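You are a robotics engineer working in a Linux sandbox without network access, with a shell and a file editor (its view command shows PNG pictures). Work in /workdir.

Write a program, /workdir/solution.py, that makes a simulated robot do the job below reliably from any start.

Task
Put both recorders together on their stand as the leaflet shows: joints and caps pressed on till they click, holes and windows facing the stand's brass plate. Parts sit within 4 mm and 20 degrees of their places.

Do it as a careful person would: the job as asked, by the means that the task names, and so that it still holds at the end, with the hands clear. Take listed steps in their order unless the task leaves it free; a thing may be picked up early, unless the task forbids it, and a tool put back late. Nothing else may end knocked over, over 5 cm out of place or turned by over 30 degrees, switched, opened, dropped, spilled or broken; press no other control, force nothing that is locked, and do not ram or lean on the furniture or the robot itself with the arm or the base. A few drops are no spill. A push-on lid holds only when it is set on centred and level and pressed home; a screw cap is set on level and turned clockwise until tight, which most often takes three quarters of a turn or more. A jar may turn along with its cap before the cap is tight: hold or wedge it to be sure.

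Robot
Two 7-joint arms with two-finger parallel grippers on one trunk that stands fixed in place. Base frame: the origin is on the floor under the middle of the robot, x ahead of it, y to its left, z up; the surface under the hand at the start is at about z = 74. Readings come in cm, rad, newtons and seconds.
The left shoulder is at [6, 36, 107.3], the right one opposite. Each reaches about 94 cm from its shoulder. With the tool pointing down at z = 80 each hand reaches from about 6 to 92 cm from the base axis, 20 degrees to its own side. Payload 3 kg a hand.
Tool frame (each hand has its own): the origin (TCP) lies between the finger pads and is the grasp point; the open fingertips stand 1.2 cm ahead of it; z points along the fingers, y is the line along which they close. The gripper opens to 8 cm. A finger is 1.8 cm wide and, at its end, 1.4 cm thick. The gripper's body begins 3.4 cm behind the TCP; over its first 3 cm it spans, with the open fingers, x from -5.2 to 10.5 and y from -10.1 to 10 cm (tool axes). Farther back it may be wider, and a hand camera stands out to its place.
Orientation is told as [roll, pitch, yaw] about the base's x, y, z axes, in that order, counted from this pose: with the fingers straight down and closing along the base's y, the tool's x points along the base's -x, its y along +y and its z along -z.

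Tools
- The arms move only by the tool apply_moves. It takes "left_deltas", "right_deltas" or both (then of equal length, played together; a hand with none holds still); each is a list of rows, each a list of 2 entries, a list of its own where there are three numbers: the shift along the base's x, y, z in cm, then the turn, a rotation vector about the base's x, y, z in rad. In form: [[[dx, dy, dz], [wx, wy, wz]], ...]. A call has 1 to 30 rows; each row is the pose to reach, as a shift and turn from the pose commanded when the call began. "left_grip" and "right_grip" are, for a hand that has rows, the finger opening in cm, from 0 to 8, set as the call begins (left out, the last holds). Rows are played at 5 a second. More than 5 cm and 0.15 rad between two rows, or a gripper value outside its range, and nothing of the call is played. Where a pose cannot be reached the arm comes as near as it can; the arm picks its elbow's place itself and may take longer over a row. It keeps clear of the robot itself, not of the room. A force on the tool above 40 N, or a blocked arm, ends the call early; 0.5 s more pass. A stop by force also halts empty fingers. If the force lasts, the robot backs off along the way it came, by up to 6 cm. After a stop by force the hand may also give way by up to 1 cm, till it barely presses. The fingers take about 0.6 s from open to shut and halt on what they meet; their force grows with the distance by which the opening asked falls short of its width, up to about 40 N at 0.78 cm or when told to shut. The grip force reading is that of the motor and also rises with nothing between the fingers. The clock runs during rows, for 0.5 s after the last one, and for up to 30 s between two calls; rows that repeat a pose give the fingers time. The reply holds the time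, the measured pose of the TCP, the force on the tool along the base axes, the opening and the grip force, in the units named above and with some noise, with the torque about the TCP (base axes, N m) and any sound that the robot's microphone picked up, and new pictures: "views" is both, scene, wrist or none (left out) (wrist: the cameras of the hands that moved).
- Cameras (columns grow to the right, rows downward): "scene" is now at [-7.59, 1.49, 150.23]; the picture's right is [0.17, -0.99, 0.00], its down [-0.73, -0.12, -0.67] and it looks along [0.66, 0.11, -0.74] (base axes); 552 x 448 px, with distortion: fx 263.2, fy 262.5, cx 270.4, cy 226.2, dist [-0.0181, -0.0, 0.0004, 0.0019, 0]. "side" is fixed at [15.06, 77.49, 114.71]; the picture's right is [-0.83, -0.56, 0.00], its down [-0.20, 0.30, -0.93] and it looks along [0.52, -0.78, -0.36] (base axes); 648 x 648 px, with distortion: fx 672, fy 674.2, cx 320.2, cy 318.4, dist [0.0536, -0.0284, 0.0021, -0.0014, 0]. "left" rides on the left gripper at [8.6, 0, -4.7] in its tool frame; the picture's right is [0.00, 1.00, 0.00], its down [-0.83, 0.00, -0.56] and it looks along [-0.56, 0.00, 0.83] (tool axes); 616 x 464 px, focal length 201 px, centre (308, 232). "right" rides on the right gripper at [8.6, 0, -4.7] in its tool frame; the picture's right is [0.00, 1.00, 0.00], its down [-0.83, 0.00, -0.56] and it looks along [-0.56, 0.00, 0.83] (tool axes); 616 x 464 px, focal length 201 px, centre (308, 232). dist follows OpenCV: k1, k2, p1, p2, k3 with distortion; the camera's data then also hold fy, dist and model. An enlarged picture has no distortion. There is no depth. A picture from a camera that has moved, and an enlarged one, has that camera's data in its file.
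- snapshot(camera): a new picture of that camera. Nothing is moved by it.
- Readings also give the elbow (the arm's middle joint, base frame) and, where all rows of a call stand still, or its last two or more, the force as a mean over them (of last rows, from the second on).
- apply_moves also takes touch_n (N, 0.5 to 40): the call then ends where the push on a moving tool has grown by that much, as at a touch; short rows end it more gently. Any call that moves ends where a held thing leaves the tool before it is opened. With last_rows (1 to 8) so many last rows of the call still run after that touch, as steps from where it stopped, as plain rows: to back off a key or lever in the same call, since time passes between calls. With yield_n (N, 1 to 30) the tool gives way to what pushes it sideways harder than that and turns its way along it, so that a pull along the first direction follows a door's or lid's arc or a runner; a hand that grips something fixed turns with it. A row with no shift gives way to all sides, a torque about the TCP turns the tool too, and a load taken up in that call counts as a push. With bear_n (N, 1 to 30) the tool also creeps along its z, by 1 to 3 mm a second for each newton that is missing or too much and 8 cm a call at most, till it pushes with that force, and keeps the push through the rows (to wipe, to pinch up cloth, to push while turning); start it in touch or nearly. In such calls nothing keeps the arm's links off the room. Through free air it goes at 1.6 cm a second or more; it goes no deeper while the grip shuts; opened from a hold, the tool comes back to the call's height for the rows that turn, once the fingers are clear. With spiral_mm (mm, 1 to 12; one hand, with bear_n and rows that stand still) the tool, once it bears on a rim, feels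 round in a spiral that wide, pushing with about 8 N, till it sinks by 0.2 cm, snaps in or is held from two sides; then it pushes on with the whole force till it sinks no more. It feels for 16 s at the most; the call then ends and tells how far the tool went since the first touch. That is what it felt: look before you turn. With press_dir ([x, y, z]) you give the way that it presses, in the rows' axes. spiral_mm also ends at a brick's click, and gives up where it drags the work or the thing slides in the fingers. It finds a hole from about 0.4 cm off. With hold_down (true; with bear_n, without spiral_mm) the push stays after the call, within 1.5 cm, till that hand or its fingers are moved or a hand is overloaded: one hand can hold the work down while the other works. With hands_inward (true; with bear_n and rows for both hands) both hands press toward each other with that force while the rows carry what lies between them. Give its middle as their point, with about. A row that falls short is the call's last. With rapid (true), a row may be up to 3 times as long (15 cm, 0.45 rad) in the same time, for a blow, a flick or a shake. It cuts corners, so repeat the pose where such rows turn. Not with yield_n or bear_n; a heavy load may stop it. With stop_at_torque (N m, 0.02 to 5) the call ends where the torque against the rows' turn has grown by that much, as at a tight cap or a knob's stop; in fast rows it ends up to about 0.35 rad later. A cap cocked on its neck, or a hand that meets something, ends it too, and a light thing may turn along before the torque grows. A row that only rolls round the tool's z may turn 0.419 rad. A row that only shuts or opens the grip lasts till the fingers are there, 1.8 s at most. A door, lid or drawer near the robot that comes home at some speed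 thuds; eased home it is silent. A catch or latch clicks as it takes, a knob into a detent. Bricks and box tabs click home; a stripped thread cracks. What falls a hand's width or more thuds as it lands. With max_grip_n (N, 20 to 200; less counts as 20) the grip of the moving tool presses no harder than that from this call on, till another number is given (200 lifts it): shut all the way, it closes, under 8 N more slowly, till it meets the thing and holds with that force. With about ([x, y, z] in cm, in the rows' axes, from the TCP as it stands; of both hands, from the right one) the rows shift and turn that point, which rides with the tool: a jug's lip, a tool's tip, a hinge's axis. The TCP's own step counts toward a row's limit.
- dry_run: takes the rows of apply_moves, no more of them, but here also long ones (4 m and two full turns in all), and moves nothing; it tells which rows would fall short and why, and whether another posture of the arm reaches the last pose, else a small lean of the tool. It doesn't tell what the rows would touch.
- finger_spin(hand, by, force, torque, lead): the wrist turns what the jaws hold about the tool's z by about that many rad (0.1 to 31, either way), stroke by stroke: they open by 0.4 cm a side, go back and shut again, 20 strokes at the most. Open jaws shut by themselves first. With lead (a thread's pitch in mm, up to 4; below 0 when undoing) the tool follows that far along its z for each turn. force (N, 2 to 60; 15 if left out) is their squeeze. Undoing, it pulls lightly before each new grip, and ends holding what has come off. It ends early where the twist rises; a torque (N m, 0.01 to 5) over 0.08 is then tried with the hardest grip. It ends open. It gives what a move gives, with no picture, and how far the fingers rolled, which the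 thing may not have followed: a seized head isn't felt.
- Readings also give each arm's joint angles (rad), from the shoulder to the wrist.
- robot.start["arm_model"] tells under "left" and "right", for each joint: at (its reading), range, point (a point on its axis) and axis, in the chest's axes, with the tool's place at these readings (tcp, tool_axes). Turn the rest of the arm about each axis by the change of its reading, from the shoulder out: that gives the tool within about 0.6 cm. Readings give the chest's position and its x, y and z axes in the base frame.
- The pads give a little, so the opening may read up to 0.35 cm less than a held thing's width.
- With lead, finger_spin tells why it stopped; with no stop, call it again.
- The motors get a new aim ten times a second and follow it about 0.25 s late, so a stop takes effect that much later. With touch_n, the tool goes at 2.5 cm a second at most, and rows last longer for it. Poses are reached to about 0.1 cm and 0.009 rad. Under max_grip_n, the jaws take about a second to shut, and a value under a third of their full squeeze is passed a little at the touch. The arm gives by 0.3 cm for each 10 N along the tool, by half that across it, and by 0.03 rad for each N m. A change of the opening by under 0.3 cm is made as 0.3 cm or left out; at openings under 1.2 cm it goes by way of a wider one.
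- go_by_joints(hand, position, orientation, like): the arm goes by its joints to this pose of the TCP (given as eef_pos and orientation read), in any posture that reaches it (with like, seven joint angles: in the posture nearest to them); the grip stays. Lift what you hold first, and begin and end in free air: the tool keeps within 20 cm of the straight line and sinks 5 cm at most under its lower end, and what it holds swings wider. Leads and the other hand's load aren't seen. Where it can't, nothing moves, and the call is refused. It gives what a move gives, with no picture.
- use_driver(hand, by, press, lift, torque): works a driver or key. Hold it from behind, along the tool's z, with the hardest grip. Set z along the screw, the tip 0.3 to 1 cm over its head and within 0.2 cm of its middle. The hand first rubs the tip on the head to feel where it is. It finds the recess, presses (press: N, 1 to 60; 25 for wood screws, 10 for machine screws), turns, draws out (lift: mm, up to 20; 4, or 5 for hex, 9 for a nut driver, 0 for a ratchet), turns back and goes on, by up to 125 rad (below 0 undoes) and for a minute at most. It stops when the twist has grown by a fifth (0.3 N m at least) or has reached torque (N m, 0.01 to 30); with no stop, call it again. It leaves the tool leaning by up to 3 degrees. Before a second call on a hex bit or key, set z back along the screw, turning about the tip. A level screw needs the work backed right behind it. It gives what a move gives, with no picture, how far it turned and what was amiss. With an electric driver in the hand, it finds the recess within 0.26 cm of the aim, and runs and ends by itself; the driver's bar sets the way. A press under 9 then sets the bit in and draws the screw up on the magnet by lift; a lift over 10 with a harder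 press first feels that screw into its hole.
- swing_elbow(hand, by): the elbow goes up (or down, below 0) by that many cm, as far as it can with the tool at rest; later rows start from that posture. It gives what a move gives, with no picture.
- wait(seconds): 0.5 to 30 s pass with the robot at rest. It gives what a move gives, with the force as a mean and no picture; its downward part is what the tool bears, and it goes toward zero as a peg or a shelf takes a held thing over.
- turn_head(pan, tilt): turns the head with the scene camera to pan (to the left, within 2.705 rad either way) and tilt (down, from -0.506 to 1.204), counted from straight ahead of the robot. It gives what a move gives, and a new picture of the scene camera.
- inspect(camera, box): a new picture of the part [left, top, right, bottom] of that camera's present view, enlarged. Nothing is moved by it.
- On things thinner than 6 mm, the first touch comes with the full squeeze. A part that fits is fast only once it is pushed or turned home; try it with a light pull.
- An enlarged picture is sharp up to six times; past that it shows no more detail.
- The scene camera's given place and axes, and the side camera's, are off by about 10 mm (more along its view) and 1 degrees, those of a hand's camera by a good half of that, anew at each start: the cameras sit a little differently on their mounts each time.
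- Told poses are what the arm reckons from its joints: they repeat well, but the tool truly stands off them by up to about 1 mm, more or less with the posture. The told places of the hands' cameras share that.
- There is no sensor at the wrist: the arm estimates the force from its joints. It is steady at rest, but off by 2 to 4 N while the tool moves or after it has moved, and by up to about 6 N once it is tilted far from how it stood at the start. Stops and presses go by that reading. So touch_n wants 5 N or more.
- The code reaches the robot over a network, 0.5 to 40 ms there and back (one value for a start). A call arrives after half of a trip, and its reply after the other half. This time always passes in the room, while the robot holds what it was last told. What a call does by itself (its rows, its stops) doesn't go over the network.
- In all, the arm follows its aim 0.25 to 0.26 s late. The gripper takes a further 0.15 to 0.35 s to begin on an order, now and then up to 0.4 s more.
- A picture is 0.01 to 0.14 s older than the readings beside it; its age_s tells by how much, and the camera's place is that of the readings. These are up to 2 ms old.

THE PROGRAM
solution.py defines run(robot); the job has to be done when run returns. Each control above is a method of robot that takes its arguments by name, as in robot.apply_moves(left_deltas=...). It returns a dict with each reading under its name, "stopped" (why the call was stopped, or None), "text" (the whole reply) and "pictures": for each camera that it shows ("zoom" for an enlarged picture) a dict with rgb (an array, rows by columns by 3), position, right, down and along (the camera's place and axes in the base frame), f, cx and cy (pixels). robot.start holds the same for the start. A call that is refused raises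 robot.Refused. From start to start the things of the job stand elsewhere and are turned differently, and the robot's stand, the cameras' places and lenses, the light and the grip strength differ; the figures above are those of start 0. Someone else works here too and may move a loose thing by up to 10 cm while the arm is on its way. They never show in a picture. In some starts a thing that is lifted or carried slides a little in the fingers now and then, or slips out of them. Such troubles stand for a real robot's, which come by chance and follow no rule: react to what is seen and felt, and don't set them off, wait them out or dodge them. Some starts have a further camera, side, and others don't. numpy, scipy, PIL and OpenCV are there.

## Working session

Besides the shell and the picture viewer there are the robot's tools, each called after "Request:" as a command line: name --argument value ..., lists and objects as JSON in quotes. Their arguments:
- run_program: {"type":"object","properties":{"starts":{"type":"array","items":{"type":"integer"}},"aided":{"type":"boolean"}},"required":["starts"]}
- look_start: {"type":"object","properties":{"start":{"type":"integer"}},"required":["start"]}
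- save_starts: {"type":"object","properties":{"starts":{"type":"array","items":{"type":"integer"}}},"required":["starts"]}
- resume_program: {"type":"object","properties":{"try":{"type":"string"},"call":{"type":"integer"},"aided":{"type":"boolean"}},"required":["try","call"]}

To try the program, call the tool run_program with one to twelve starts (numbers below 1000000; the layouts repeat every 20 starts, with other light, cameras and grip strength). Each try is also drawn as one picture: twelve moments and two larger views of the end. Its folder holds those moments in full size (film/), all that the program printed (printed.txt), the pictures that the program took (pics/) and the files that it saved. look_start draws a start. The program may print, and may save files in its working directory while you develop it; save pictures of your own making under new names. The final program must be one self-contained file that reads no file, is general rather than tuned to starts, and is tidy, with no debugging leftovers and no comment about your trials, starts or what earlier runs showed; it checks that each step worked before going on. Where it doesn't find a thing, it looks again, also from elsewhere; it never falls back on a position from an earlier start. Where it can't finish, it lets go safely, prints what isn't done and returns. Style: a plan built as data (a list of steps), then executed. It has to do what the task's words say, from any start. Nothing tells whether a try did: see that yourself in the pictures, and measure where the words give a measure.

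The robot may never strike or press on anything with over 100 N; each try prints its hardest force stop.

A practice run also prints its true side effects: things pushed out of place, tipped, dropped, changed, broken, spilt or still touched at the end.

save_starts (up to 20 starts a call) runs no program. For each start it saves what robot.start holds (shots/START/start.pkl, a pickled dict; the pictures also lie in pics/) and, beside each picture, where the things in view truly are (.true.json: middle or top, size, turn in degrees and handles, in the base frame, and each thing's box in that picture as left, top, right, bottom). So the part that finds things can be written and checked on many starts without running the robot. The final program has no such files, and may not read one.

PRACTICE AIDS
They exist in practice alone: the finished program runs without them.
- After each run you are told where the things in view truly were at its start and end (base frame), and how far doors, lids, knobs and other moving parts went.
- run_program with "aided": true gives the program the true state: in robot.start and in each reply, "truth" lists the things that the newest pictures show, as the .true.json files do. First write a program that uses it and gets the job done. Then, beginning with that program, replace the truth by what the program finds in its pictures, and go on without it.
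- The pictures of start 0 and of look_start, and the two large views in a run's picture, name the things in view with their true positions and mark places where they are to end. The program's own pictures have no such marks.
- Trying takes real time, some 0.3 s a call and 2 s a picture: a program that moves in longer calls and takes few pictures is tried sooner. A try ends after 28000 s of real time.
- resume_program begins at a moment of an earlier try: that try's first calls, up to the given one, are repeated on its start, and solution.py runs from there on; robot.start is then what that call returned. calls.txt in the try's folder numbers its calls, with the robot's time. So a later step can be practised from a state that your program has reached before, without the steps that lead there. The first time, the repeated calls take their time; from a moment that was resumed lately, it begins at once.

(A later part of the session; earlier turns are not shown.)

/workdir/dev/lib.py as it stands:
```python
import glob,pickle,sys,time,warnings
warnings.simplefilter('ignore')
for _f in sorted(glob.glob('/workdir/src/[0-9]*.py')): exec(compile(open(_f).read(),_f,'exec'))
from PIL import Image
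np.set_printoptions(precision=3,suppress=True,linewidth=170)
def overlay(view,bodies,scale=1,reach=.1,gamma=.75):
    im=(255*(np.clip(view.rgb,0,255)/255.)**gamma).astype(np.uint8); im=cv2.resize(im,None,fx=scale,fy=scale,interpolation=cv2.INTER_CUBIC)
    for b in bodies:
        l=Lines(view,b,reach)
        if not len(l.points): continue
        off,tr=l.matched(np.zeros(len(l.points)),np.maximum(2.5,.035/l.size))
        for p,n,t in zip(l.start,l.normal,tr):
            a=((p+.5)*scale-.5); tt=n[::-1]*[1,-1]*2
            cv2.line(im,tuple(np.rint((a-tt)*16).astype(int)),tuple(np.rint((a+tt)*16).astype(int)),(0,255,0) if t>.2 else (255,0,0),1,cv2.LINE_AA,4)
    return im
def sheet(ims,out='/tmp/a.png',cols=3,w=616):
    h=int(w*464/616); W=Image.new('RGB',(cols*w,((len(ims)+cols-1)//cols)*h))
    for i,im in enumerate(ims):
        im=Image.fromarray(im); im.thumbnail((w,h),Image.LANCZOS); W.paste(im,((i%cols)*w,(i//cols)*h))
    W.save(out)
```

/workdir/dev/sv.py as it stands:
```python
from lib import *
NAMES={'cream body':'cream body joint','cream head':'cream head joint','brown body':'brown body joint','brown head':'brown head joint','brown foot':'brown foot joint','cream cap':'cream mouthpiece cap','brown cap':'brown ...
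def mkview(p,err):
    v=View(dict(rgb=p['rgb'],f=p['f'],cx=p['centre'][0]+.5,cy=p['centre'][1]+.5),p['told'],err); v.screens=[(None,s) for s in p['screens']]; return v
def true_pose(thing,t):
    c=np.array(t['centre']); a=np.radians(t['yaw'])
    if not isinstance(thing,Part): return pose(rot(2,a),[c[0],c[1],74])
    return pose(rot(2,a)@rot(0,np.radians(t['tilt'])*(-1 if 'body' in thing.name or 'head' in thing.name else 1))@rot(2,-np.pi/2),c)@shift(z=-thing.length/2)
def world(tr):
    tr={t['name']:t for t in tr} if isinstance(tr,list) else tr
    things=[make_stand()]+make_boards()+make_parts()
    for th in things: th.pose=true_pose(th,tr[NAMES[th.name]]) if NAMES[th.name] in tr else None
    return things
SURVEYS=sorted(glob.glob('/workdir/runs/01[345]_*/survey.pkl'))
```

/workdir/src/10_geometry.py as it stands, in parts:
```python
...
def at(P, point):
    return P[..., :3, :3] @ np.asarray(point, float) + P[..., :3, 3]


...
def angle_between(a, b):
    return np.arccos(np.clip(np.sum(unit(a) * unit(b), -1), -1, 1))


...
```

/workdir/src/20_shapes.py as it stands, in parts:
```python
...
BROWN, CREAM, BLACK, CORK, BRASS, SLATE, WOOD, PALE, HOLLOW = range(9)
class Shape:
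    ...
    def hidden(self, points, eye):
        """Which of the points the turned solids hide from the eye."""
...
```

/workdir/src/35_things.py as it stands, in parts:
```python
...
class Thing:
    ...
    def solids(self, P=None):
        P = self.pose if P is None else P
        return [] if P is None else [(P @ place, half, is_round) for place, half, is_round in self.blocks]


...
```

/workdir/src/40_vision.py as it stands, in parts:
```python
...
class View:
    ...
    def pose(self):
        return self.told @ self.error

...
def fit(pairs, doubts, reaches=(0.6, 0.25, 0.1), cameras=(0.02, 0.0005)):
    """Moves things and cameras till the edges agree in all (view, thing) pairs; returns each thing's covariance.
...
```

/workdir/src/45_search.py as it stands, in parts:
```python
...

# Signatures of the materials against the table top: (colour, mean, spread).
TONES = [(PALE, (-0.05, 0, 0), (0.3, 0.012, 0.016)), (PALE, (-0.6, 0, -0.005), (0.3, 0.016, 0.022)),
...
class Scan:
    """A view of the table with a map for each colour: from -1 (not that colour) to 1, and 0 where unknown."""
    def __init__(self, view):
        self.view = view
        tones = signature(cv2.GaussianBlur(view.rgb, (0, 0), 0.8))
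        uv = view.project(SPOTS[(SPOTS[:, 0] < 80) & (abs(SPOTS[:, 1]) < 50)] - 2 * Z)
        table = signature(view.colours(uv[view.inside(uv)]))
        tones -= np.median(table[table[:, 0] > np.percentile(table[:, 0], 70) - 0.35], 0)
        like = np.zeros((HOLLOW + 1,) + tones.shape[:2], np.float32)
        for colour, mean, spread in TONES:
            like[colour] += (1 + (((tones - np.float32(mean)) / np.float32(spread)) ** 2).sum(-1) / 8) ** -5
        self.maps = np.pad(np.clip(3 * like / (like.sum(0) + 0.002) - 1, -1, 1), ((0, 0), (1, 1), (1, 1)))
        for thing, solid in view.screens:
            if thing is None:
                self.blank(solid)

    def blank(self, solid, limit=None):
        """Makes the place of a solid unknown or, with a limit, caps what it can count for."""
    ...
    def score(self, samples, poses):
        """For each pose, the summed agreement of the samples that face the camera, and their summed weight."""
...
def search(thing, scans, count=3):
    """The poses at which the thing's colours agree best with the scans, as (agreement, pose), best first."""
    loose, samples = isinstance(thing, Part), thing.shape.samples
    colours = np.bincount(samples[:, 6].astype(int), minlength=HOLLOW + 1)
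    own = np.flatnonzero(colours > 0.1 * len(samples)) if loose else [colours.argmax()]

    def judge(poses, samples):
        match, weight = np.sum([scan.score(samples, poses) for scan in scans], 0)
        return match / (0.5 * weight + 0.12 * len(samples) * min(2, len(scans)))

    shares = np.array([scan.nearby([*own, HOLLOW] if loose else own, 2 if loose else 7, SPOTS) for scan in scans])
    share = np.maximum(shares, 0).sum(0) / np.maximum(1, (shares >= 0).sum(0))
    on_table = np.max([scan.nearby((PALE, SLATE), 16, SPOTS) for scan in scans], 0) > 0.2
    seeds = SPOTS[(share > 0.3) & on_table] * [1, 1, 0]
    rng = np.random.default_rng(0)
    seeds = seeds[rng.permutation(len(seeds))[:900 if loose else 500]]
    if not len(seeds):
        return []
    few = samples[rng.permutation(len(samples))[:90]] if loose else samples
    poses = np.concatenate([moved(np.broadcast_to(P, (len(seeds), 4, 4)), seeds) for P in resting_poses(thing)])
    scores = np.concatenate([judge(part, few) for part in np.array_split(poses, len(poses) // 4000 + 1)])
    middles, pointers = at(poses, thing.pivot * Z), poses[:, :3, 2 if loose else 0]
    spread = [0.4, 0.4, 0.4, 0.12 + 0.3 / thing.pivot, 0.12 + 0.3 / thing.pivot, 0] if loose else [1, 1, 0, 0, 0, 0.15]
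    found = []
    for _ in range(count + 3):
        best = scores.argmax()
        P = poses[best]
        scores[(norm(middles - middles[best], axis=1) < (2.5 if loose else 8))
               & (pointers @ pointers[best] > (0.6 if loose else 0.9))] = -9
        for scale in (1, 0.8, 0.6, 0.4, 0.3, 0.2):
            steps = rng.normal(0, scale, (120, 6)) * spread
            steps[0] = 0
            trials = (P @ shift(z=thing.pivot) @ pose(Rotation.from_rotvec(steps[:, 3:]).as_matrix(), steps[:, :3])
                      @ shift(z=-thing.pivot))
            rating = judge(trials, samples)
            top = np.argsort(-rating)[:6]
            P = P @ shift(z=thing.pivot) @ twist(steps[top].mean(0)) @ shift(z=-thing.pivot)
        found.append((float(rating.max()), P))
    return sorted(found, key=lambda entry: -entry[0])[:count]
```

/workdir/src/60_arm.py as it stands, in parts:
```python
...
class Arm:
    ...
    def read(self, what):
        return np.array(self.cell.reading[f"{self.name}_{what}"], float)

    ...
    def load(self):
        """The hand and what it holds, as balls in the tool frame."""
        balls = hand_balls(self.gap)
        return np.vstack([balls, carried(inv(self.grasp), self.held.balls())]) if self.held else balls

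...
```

View /tmp/a.png

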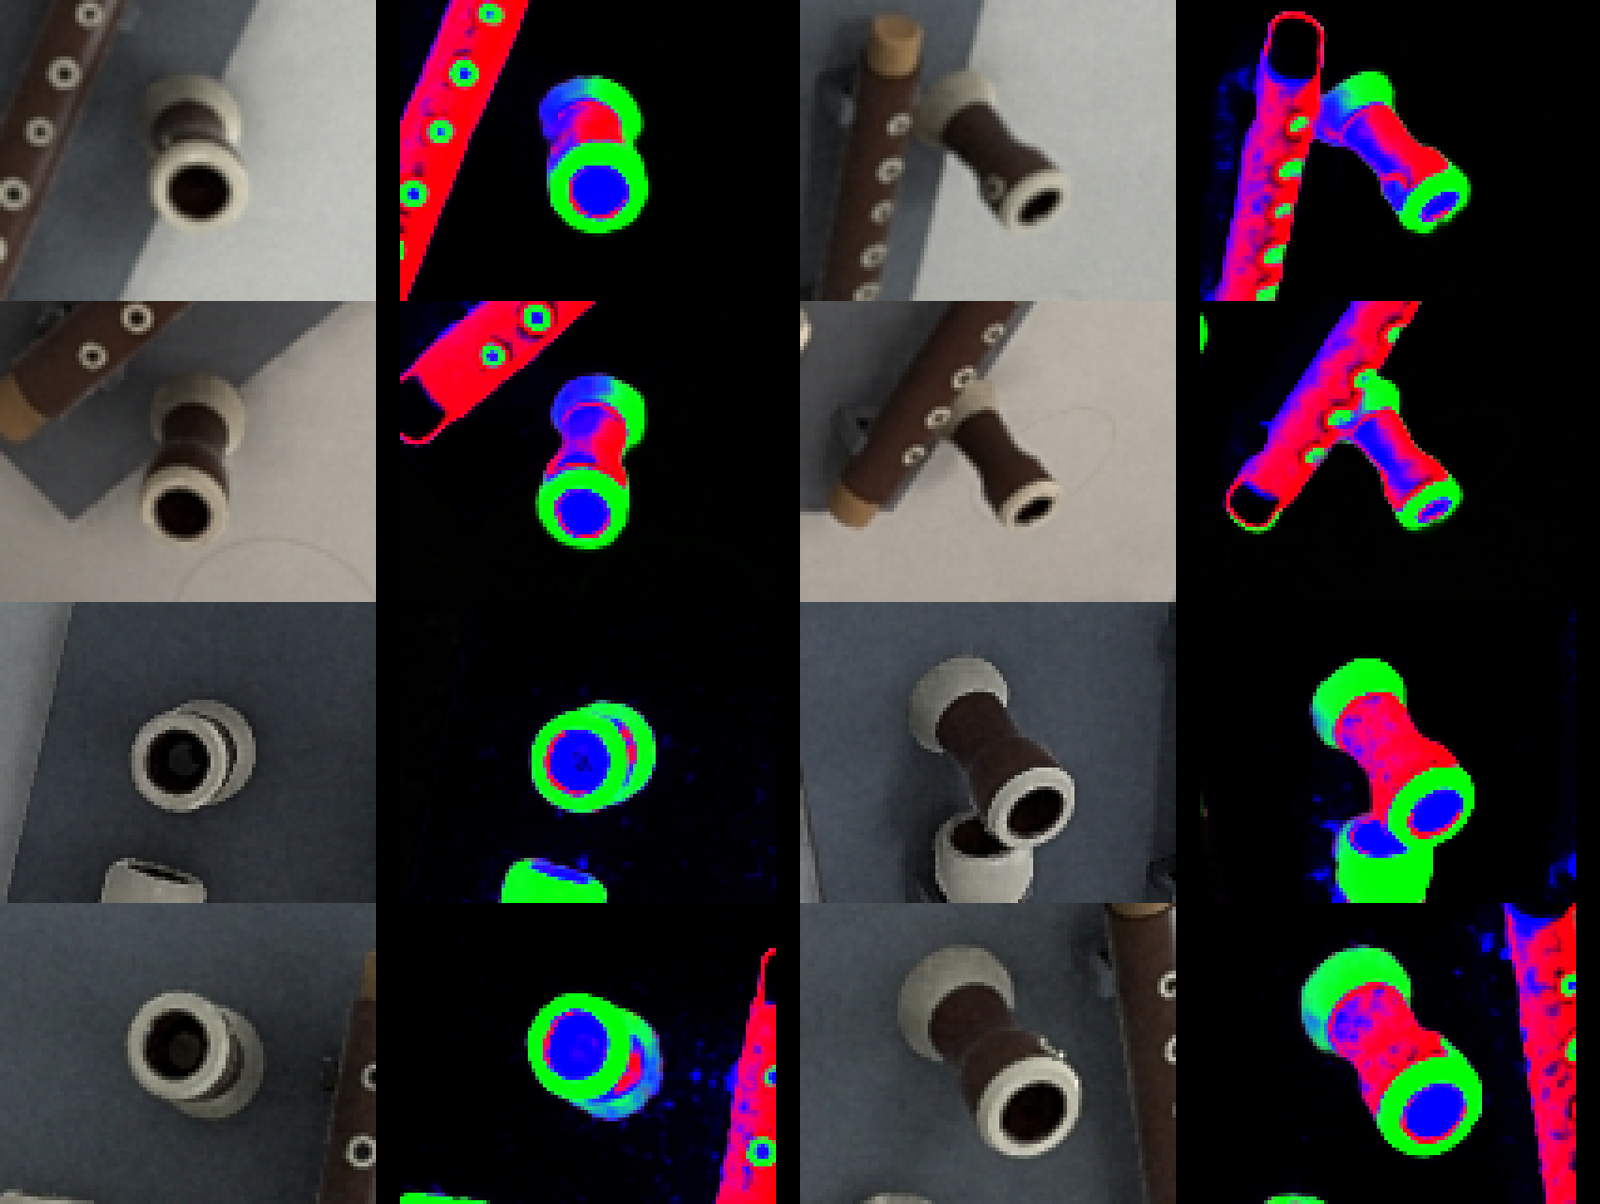

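```bash
cd /workdir; python3 - <<'E'
s=open('src/45_search.py').read()
a=s.index('# Signatures'); b=s.index('SPOTS =')
s=s[:a]+'''# Signatures of the materials against the table top: (colours that look so, mean, spread).
TONES = [([PALE], (-0.05, 0, 0), (0.3, 0.012, 0.016)), ([PALE], (-0.6, 0, -0.005), (0.3, 0.016, 0.022)),
         ([SLATE], (-0.8, -0.052, 0.076), (0.3, 0.018, 0.022)), ([BLACK], (-1.4, 0.005, 0.035), (0.25, 0.025, 0.035)),
         ([CORK], (-0.6, 0.195, -0.3), (0.3, 0.035, 0.045)), ([BRASS], (-0.6, 0.21, -0.65), (0.3, 0.04, 0.15)),
         ([WOOD], (-0.95, 0.27, -0.19), (0.22, 0.05, 0.055)), ([CREAM], (-0.2, 0.04, -0.093), (0.35, 0.016, 0.026)),
         ([BROWN], (-1.3, 0.28, -0.1), (0.28, 0.08, 0.04)), ([BROWN], (-0.8, 0.14, -0.06), (0.25, 0.04, 0.035)),
         ([BROWN, HOLLOW], (-2.3, 0.33, -0.13), (0.4, 0.16, 0.08)),
         ([CREAM, HOLLOW], (-1.05, 0.05, -0.115), (0.3, 0.022, 0.035))]
'''+s[b:]
s=s.replace('''        for colour, mean, spread in TONES:
            like[colour] += (1 + (((tones - np.float32(mean)) / np.float32(spread)) ** 2).sum(-1) / 8) ** -5
        self.maps = np.pad(np.clip(3 * like / (like.sum(0) + 0.002) - 1, -1, 1), ((0, 0), (1, 1), (1, 1)))
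''','''        total = 0.002
        for colours, mean, spread in TONES:
            one = (1 + (((tones - np.float32(mean)) / np.float32(spread)) ** 2).sum(-1) / 8) ** -5
            like[colours] += one
            total += one
        self.maps = np.pad(np.clip(3 * like / total - 1, -1, 1), ((0, 0), (1, 1), (1, 1)))
''')
s=s.replace('''    def judge(poses, samples):
        match, weight = np.sum([scan.score(samples, poses) for scan in scans], 0)
        return match / (0.5 * weight + 0.12 * len(samples) * min(2, len(scans)))
''','''    def judge(poses, in_sight, total):
        match, weight = np.sum([scan.score(part, poses) for scan, part in zip(scans, in_sight)], 0)
        return match / (0.7 * weight + 0.06 * total * min(2, len(scans)))
''')
s=s.replace('''    scores = np.concatenate([judge(part, few) for part in np.array_split(poses, len(poses) // 4000 + 1)])''','''    scores = np.concatenate([judge(part, [few] * len(scans), len(few))
                             for part in np.array_split(poses, len(poses) // 4000 + 1)])''')
s=s.replace('''    for _ in range(count + 3):''','''    for _ in range(count + 6):''')
s=s.replace('''            rating = judge(trials, samples)
''','''            eyes = [at(inv(P), scan.view.pose[:3, 3]) for scan in scans]
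            rating = judge(trials, [samples[~thing.shape.hidden(samples[:, :3], eye)] for eye in eyes], len(samples))
''')
s=s.replace("[*own, HOLLOW] if loose else own","own")
open('src/45_search.py','w').write(s)
E
cd dev; cat > t.py <<'E'
from sv import *
errs=pickle.load(open('errs.pkl','rb'))
for f in SURVEYS:
    d=pickle.load(open(f,'rb')); true=world(d['truth']); t0=time.time()
    scans=[Scan(mkview(p,errs[f,n])) for n,p in d['views']]; o=[]
    order=[0,3,7,4,8,6,9,5]
    for k in order:
        th=true[k]; P0=th.pose.copy(); m0=th.middle; c=[]
        for s,P in search(th,scans,4):
            th.pose=P; vs=[sc.view for sc in scans]
            for v in vs: v.error=v.error.copy()
            fit([(v,th) for v in vs],{th:np.array([.2,.2,.2,.25/th.pivot,.25/th.pivot,0]) if k else np.array([.3,.3,0,0,0,.03])},(.5,.25))
            c.append((s+th.support,s,th.support,th.pose))
        c.sort(key=lambda x:-x[0]); tot,s,sup,P=c[0]
        e=norm(at(P,th.pivot*Z)-m0); ax=2 if k else 0; a=np.degrees(angle_between(P[:3,ax],P0[:3,ax]))
        other=[x[0] for x in c if norm(at(x[3],th.pivot*Z)-m0)>3]; flip=[x[0] for x in c if P[:3,ax]@x[3][:3,ax]<.7 and norm(at(x[3],th.pivot*Z)-m0)<3]
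        if k in(6,9,5) or e>.3 or a>3: o.append('%s%s %.2f %.2f e%.1f %3d (%.1f %.1f)'%(th.name[0],th.name[6:7],s,sup,e,a,max(other,default=0),max(flip,default=0)))
        for sc in scans:
            sc.view.screens+=[(th,so) for so in th.solids(P)]
            for so in th.solids(P): sc.blank(so,0.3 if k==0 else None)
    print(f.split('/')[3][9:],' | '.join(o),round(time.time()-t0),flush=True)
E
python3 t.py
```

```text
1 bf 0.78 0.92 e0.4   0 (1.2 1.1) | bc 1.10 0.82 e0.3   4 (0.0 1.8) | cc 1.23 1.00 e0.3 176 (0.0 2.1) 8
2 bh 0.87 0.97 e0.5   0 (1.0 1.3) | bf 0.93 0.98 e0.3   0 (0.9 1.2) | bc 1.03 0.92 e0.3 178 (0.0 1.9) | cc 1.18 1.00 e0.5   3 (0.0 2.1) 7
23 bf 0.98 0.92 e0.1   1 (1.2 0.0) | bc 1.04 0.98 e0.2   0 (0.0 1.9) | cc 1.06 0.97 e0.4 177 (0.0 2.0) 8
24 bf 0.78 0.98 e0.1  48 (1.6 0.0) | bc 0.96 0.90 e0.1   1 (1.8 1.8) | cc 1.01 1.00 e0.2 179 (0.0 2.0) 8
25 bf 0.85 0.91 e0.5   0 (1.0 1.2) | bc 1.04 1.00 e0.3   2 (0.0 1.9) | cc 1.08 0.97 e0.6   8 (0.0 2.0) 7
26 bf 1.01 0.98 e0.1 175 (1.0 1.1) | bc 1.04 0.90 e0.1 176 (0.0 1.9) | cc 1.09 0.97 e0.2 174 (0.0 2.0) 7
27 bf 0.76 0.97 e0.2   0 (1.1 0.0) | bc 1.07 0.98 e0.2 176 (0.0 2.0) | cc 1.09 1.00 e0.4   1 (0.0 2.1) 7
28 bf 0.87 0.99 e0.2   0 (1.2 0.0) | bc 1.07 0.99 e0.2 179 (0.0 2.0) | cc 1.21 0.99 e0.1   0 (0.0 2.1) 7
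29 bb 0.83 0.98 e0.3   0 (1.1 1.6) | bf 0.93 0.98 e0.2   0 (1.4 0.0) | bc 1.16 0.94 e0.2   6 (1.8 2.0) | cc 1.15 0.99 e0.2   0 (0.0 2.1) 8
30 bh 0.92 0.95 e0.3   0 (0.5 1.4) | bf 1.10 0.94 e0.2 171 (1.3 1.2) | bc 1.02 0.95 e1.0 178 (0.0 1.9) | cc 1.08 0.97 e0.8   5 (0.0 2.0) 8
31 bf 1.15 0.95 e0.2 172 (1.1 0.0) | bc 1.05 0.96 e0.3 179 (1.4 2.0) | cc 1.07 1.00 e0.3 176 (0.0 2.1) 7
33 bf 0.90 0.97 e0.1   0 (1.1 1.2) | bc 1.03 0.96 e0.3   0 (0.0 1.9) | cc 1.08 1.00 e0.4   1 (0.0 2.0) 7
34 bf 1.03 0.95 e0.1 172 (1.2 0.0) | bc 1.04 0.95 e0.1 160 (0.0 1.9) | cc 1.06 0.97 e0.2 166 (0.0 2.0) 8
20 bf 0.79 0.98 e0.2   0 (1.2 0.0) | bc 1.20 0.94 e0.2   0 (0.0 2.1) | cc 1.22 0.98 e0.5 175 (0.0 2.2) 8
35 bb 0.92 0.98 e0.3   0 (0.0 1.6) | bf 0.88 0.96 e0.2   0 (1.2 0.0) | bc 1.05 0.97 e0.2   5 (0.0 1.9) | cc 1.06 0.99 e0.7 172 (0.0 2.0) 7
36 bf 0.73 0.64 e37.9 144 (1.4 0.0) | bc 0.99 0.98 e0.3   0 (0.0 1.8) | cc 1.21 0.98 e0.3   0 (0.0 2.1) 8
37 bf 1.03 0.94 e0.2 175 (1.1 0.0) | bc 1.04 0.98 e0.6 179 (0.0 2.0) | cc 1.08 1.00 e0.4 179 (0.0 2.0) 8
38 bf 1.06 0.95 e0.1   0 (1.7 0.0) | bc 1.04 1.00 e0.2   2 (0.0 1.9) | cc 1.08 1.00 e0.2   4 (0.0 2.0) 8
39 bf 0.85 0.97 e0.1   0 (1.4 0.0) | bc 1.03 0.97 e0.2 176 (1.7 2.0) | cc 1.08 1.00 e0.1   1 (0.0 2.1) 8
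```

```bash
cd /workdir; wc -l src/*; cat src/00_head.py src/10_geometry.py src/20_shapes.py
```

```text
   17 src/00_head.py
  180 src/10_geometry.py
  132 src/20_shapes.py
  154 src/30_room.py
  151 src/35_things.py
  203 src/40_vision.py
  117 src/45_search.py
  169 src/60_arm.py
 1123 total
"""Puts a sopranino and a descant recorder together on their stand, in the leaflet's order."""
from dataclasses import dataclass
from itertools import product

import cv2
import numpy as np
from numpy.linalg import inv, norm
from scipy.ndimage import gaussian_filter1d
from scipy.sparse.csgraph import dijkstra
from scipy.spatial.distance import cdist
from scipy.spatial.transform import Rotation


class Trouble(Exception):
    """Something did not go as it should."""


# ---------------------------------------------------------------- geometry (cm, rad)

X, Y, Z = np.eye(3)
TOOL_DOWN = np.diag([-1.0, 1.0, -1.0])


def unit(v):
    v = np.asarray(v, float)
    return v / (np.linalg.norm(v, axis=-1, keepdims=True) + 1e-12)


def wrap(angle):
    return (angle + np.pi) % (2 * np.pi) - np.pi


def rot(axis, angle):
    """Rotation matrices about the x (0), y (1) or z (2) axis."""
    angle = np.asarray(angle, float)
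    m = np.zeros(angle.shape + (3, 3))
    i, j = (axis + 1) % 3, (axis + 2) % 3
    m[..., axis, axis] = 1
    m[..., i, i] = m[..., j, j] = np.cos(angle)
    m[..., j, i] = np.sin(angle)
    m[..., i, j] = -m[..., j, i]
    return m


def pose(R=np.eye(3), p=(0, 0, 0)):
    R, p = np.asarray(R, float), np.asarray(p, float)
    m = np.zeros(np.broadcast_shapes(R.shape[:-2], p.shape[:-1]) + (4, 4))
    m[..., :3, :3], m[..., :3, 3], m[..., 3, 3] = R, p, 1
    return m


def shift(x=0.0, y=0.0, z=0.0):
    return pose(p=(x, y, z))


def spin(angle):
    return pose(rot(2, angle))


def twist(v):
    """The pose for a shift v[:3] and a rotation vector v[3:]."""
    return pose(cv2.Rodrigues(np.array(v[3:6], float))[0], v[:3])


def moved(P, by):
    return pose(P[..., :3, :3], P[..., :3, 3] + by)


def frame(z, x, p=(0, 0, 0)):
    """The pose at p with the given z axis and its x axis as near to x as can be."""
    z = unit(z)
    y = unit(np.cross(z, x))
    return pose(np.stack([np.cross(y, z), y, np.broadcast_to(z, y.shape)], -1), p)


def apply(P, points):
    return np.asarray(points, float) @ np.swapaxes(P[..., :3, :3], -1, -2) + P[..., None, :3, 3]


def at(P, point):
    return P[..., :3, :3] @ np.asarray(point, float) + P[..., :3, 3]


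def rotvec(R):
    return Rotation.from_matrix(R).as_rotvec()


def from_angles(position, angles):
    return pose(rot(2, angles[2]) @ rot(1, angles[1]) @ rot(0, angles[0]) @ TOOL_DOWN, position)


def to_angles(P):
    m = P[:3, :3] @ TOOL_DOWN
    yaw, pitch = np.arctan2(m[1, 0], m[0, 0]), np.arctan2(-m[2, 0], np.hypot(m[0, 0], m[1, 0]))
    rest = rot(1, -pitch) @ rot(2, -yaw) @ m
    return [float(np.arctan2(rest[2, 1], rest[1, 1])), float(pitch), float(yaw)]


def between(A, B, t):
    """Poses on the straight way from A to B."""
    t = np.asarray(t, float)[..., None]
    turn = Rotation.from_rotvec(t * rotvec(B[:3, :3] @ A[:3, :3].T)).as_matrix()
    return pose(turn @ A[:3, :3], A[:3, 3] + t * (B[:3, 3] - A[:3, 3]))


def angle_between(a, b):
    return np.arccos(np.clip(np.sum(unit(a) * unit(b), -1), -1, 1))


# ---------------------------------------------------------------- arm kinematics

class Kinematics:
    """One arm: joints about z and y in turn, with the lengths taken from the arm model."""

    def __init__(self, model, chest):
        points = np.array(model["point"] + [model["tcp"]], float)
        axes = unit(model["axis"])
        for j, reading in enumerate(model["at"]):
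            back = Rotation.from_rotvec(-reading * axes[j]).as_matrix()
            points[j + 1:] = (points[j + 1:] - points[j]) @ back.T + points[j]
            axes[j + 1:] = axes[j + 1:] @ back.T
        self.sense = np.sign(axes[0, 2])
        self.shoulder = points[0] + chest
        self.upper, self.fore, self.hand = ((points[b] - points[a]) * [1, 0, 1]
                                            for a, b in ((0, 3), (3, 4), (4, 7)))
        self.low, self.high = np.array(model["range"]).T

    def links(self, q):
        """Poses of the upper arm, the forearm, the wrist and the tool."""
        q, s = np.asarray(q, float), self.sense
        upper = rot(2, s * q[..., 0]) @ rot(1, q[..., 1]) @ rot(2, s * q[..., 2])
        elbow = upper @ rot(1, q[..., 3])
        fore = elbow @ rot(2, s * q[..., 4])
        wrist = fore @ rot(1, q[..., 5])
        centre = self.shoulder + upper @ self.upper + elbow @ self.fore
        return (pose(upper, self.shoulder), pose(fore, centre), pose(wrist, centre),
                pose(wrist @ rot(2, s * q[..., 6]), centre + wrist @ self.hand))

    def tool(self, q):
        return self.links(q)[3]

    def room(self, q):
        """How far the postures are from the joints' stops and from the stretched elbow."""
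        return np.minimum(np.minimum(q - self.low, self.high - q).min(-1), q[..., 3] - 0.45)

    def postures(self, P, steps=40, last=None):
        """All postures that reach the poses P, by steps of the last joint: (pose index, angles)."""
        P, s = P.reshape(-1, 4, 4), self.sense
        if last is None:
            last = np.linspace(self.low[6], self.high[6], steps + 2)[1:-1]
        index, q7 = np.repeat(np.arange(len(P)), len(last)), np.tile(last, len(P))
        wrist = P[index, :3, :3] @ rot(2, -s * q7)
        d = np.einsum("nji,nj->ni", wrist, self.shoulder - P[index, :3, 3] + wrist @ self.hand)
        a, b = norm(self.upper), norm(self.fore)
        cosine = ((d * d).sum(1) - a * a - b * b) / (2 * a * b)
        q4 = (np.arccos(np.clip(cosine, -1, 1)) + np.arctan2(self.upper[0], self.upper[2])
              - np.arctan2(self.fore[0], self.fore[2]))
        v = -(rot(1, -q4) @ self.upper) - self.fore
        ratio = v[:, 2] / np.hypot(d[:, 0], d[:, 2])
        ok = (abs(cosine) < 1) & (abs(ratio) < 1)
        index, q7, wrist, d, q4, v, ratio = (w[ok] for w in (index, q7, wrist, d, q4, v, ratio))
        found = []
        for bend in (1, -1):
            q6 = wrap(bend * np.arccos(ratio) - np.arctan2(d[:, 0], d[:, 2]) - 1.3) + 1.3
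            u = np.einsum("nij,nj->ni", rot(1, q6), d)
            q5 = wrap(np.arctan2(0, v[:, 0]) - np.arctan2(u[:, 1], u[:, 0]))
            R = wrist @ rot(1, -q6) @ rot(2, -q5) @ rot(1, -q4)
            for m in (1, -1):
                found.append(np.c_[s * np.arctan2(m * R[:, 1, 2], m * R[:, 0, 2]),
                                   m * np.arccos(np.clip(R[:, 2, 2], -1, 1)),
                                   s * np.arctan2(m * R[:, 2, 1], -m * R[:, 2, 0]), q4, s * q5, q6, q7])
        q = np.vstack(found)
        ok = self.room(q) > 0
        return np.tile(index, 4)[ok], q[ok]

    def follow(self, q, P):
        """The postures near q that reach the poses P, and whether they do."""
        q = np.array(q, float).reshape(-1, 7)
        P = np.broadcast_to(P, (len(q), 4, 4))
        for _ in range(8):
            upper, fore, wrist, tool = self.links(q)
            error = np.c_[(P[:, :3, 3] - tool[:, :3, 3]) / 30,
                          rotvec(P[:, :3, :3] @ tool[:, :3, :3].swapaxes(1, 2))]
            if abs(error).max() < 1e-4:
                break
            s = self.sense
            axes = np.stack([np.broadcast_to(s * Z, (len(q), 3)), rot(2, s * q[:, 0])[:, :, 1],
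                             s * upper[:, :3, 2], upper[:, :3, 1], s * fore[:, :3, 2],
                             fore[:, :3, 1], s * tool[:, :3, 2]], 1)
            pivots = np.stack([upper[:, :3, 3]] * 3 + [at(upper, self.upper)]
                              + [wrist[:, :3, 3]] * 2 + [tool[:, :3, 3]], 1)
            J = np.concatenate([np.cross(axes, tool[:, None, :3, 3] - pivots) / 30, axes], 2)
            step = (J @ np.linalg.solve(J.swapaxes(1, 2) @ J + 1e-4 * np.eye(6), error[..., None]))[..., 0]
            q += step / np.maximum(1, abs(step).max(1, keepdims=True) / 0.4)
        return q, abs(error).max(1) < 3e-3


# ---------------------------------------------------------------- shapes of the things

BROWN, CREAM, BLACK, CORK, BRASS, SLATE, WOOD, PALE, HOLLOW = range(9)


class Shape:
    """A thing's looks in its own frame: cones, creases between two faces, and surface samples."""

    def __init__(self):
        self.lathes, self.cones = [], []
        self.creases = np.zeros((0, 20))   # point, tangent, both normals, way into the first face, both colours, weight
        self.samples = np.zeros((0, 7))    # point, normal, colour
        self.marks = np.zeros((0, 7))      # the samples that tell how the thing is turned about its axis

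    @staticmethod
    def _rows(*columns):
        n = max(len(c) for c in columns if np.ndim(c) == 2)
        return np.hstack([np.broadcast_to(np.atleast_1d(c), (n, np.shape(np.atleast_1d(c))[-1])) for c in columns])

    def crease(self, points, tangent, normal_a, normal_b, into_a, colour_a, colour_b, weight=1.0, mark=False):
        rows = self._rows(points, tangent, normal_a, normal_b, into_a, colour_a, colour_b, weight, mark, 0)
        self.creases = np.vstack([self.creases, rows])

    def line(self, a, b, normal_a, normal_b, into_a, colour_a, colour_b, count, **more):
        points = np.linspace(a, b, 2 * count + 1)[1::2]
        self.crease(points, unit(np.subtract(b, a)), normal_a, normal_b, into_a, colour_a, colour_b, **more)

    def sample(self, points, normal, colour, mark=False):
        rows = self._rows(points, normal, colour)
        if mark:
            self.marks = np.vstack([self.marks, rows])
        else:
            self.samples = np.vstack([self.samples, rows])

    def lathe(self, profile, origin=(0, 0, 0)):
        """A turned solid; profile rows are (z, radius, colour of the band up to the next row)."""
        profile, origin = np.array(profile, float), np.array(origin, float)
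        self.lathes.append((profile, origin))
        way = unit(np.diff(profile[:, :2], axis=0))

        def ring(count, offset=0.0):
            angle = (np.arange(count) + offset) * 2 * np.pi / count
            return np.c_[np.cos(angle), np.sin(angle), np.zeros(count)]

        for i, (dz, dr) in enumerate(way):
            (z0, r0, colour), (z1, r1, _) = profile[i], profile[i + 1]
            length = np.hypot(z1 - z0, r1 - r0)
            if dz > 0.3:
                for t in (np.arange(count := int(length / 0.3) + 1) + 0.5) / count:
                    self.cones.append((*origin, z0 + t * (z1 - z0), r0 + t * (r1 - r0), dz, dr, colour))
            for k, t in enumerate((np.arange(count := round(length / 0.7)) + 0.5) / max(count, 1)):
                out = ring(12 if dz > 0.3 else 5, k / 2)
                self.sample(origin + out * (r0 + t * (r1 - r0)) + Z * (z0 + t * (z1 - z0)), out * dz - Z * dr, colour)
            if i and r0 > 0:
                out, (ez, er), before = ring(24, 0.5), way[i - 1], profile[i - 1, 2]
                if before != colour or ez * dr - er * dz < -0.1:
                    self.crease(origin + out * r0 + Z * z0, np.cross(Z, out), out * dz - Z * dr, out * ez - Z * er,
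                                out * dr + Z * dz, colour, before)

    def hole(self, z, height, rings):
        """A finger hole on the +x side: rings are (radius, colour inside, colour outside)."""
        out = np.c_[np.zeros(8), np.cos(angle := np.arange(8) * np.pi / 4), np.sin(angle)]
        centre = np.array([height, 0, z])
        for radius, inside, outside in rings:
            self.crease(centre + radius * out, np.cross(X, out), X, X, -out, inside, outside, mark=True)
        self.sample(centre + 0.4 * rings[0][0] * out[::2], X, rings[0][1], mark=True)
        self.sample(centre + (rings[0][0] + 0.07) * out, X, rings[0][2], mark=True)

    def patch(self, centre, u, v, inside, outside, mark=False):
        """A flat rectangle with the half sides u and v; it faces along u x v."""
        centre, u, v = (np.array(w, float) for w in (centre, u, v))
        normal = unit(np.cross(u, v))
        for a, b in ((u, v), (-u, v), (v, u), (-v, u)):
            self.line(centre + a - b, centre + a + b, normal, normal, -unit(a), inside, outside,
                      int(norm(b) / 0.2) + 1, mark=mark)
        self.sample([centre + a * u + b * v for a in (-0.7, 0, 0.7) for b in np.linspace(-0.8, 0.8, 5)],
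                    normal, inside, mark)

    def slab(self, half_x, half_y, low, top, bevel, colour, side_colour):
        """A flat block with bevelled upper edges."""
        for a, b in ((X * half_x, Y * half_y), (-X * half_x, Y * half_y), (Y * half_y, X * half_x),
                     (-Y * half_y, X * half_x)):
            out = unit(a)
            rims = [(a - bevel * out + top * Z, Z, unit(out + Z) if bevel else out, -out, colour, side_colour)]
            if bevel:
                rims += [(a + (top - bevel) * Z, out, unit(out + Z), -Z, colour, colour),
                         (a + low * Z, out, -Z, Z, colour, colour)]
            for middle, *faces in rims:
                self.line(middle - 0.85 * b, middle + 0.85 * b, *faces, 20, weight=0.5)
            for inset in (0.3, 0.7, 0.95):
                self.sample(np.linspace(a - b, a + b, 9) * inset + top * Z, Z, colour)
            self.sample(np.linspace(a - b, a + b, 9) + 1.5 * out, Z, PALE)

    def hidden(self, points, eye):
        """Which of the points the turned solids hide from the eye."""
        steps = np.array([0.08, 0.16, 0.3, 0.5, 0.75, 1.0, 1.4, 1.9, 2.5, 3.3, 4.5, 6, 8])
        way = points[:, None] + steps[:, None] * unit(eye - points)[:, None]
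        blocked = np.zeros(len(points), bool)
        for profile, origin in self.lathes:
            local = way - origin
            z = profile[:, 0] + np.arange(len(profile)) * 1e-6
            radius = np.interp(local[..., 2], z, profile[:, 1], left=0, right=0)
            blocked |= (np.hypot(local[..., 0], local[..., 1]) < radius - 0.025).any(1)
        return blocked

    def edges(self, eye, marks=True):
        """The edges as the eye sees them: points, tangents, ways to the known side, its colour, weights."""
        c = self.creases
        to_eye = unit(eye - c[:, :3])
        face_a, face_b = (c[:, 6:9] * to_eye).sum(1), (c[:, 9:12] * to_eye).sum(1)
        facing = np.maximum(face_a, face_b)
        convex = (c[:, 12:15] * c[:, 9:12]).sum(1) < -0.05
        outline = convex & (face_a * face_b < 0) & (facing > 0.06)
        border = (np.minimum(face_a, face_b) > np.where(c[:, 18] > 0, 0.4, 0.12)) & (c[:, 15] != c[:, 16])
        use_b = ((face_a < 0) | (c[:, 15] == HOLLOW))[:, None]
        into_b = np.cross(c[:, 9:12], np.cross(c[:, 12:15], c[:, 6:9])) * -1
        rows = [np.c_[c[:, :6], np.where(use_b, into_b, c[:, 12:15]), np.where(use_b, c[:, 16:17], c[:, 15:16]),
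                      c[:, 17] * (outline | border) * (marks | (c[:, 18] == 0))]]
        if self.cones:
            k = np.array(self.cones)
            e, (z, r, dz, dr, colour) = eye - k[:, :3], k[:, 3:].T
            cosine = (dz * r + dr * (e[:, 2] - z)) / (dz * np.hypot(e[:, 0], e[:, 1]) + 1e-9)
            for side in (1, -1):
                angle = np.arctan2(e[:, 1], e[:, 0]) + side * np.arccos(np.clip(cosine, -1, 1))
                out = np.c_[np.cos(angle), np.sin(angle), np.zeros(len(k))]
                rows.append(np.c_[k[:, :3] + out * r[:, None] + Z * z[:, None], out * dr[:, None] + Z * dz[:, None],
                                  Z * dr[:, None] - out * dz[:, None], colour, abs(cosine) < 0.9])
        rows = np.vstack(rows)
        rows[:, 10] *= ~self.hidden(rows[:, :3], eye)
        return rows
```

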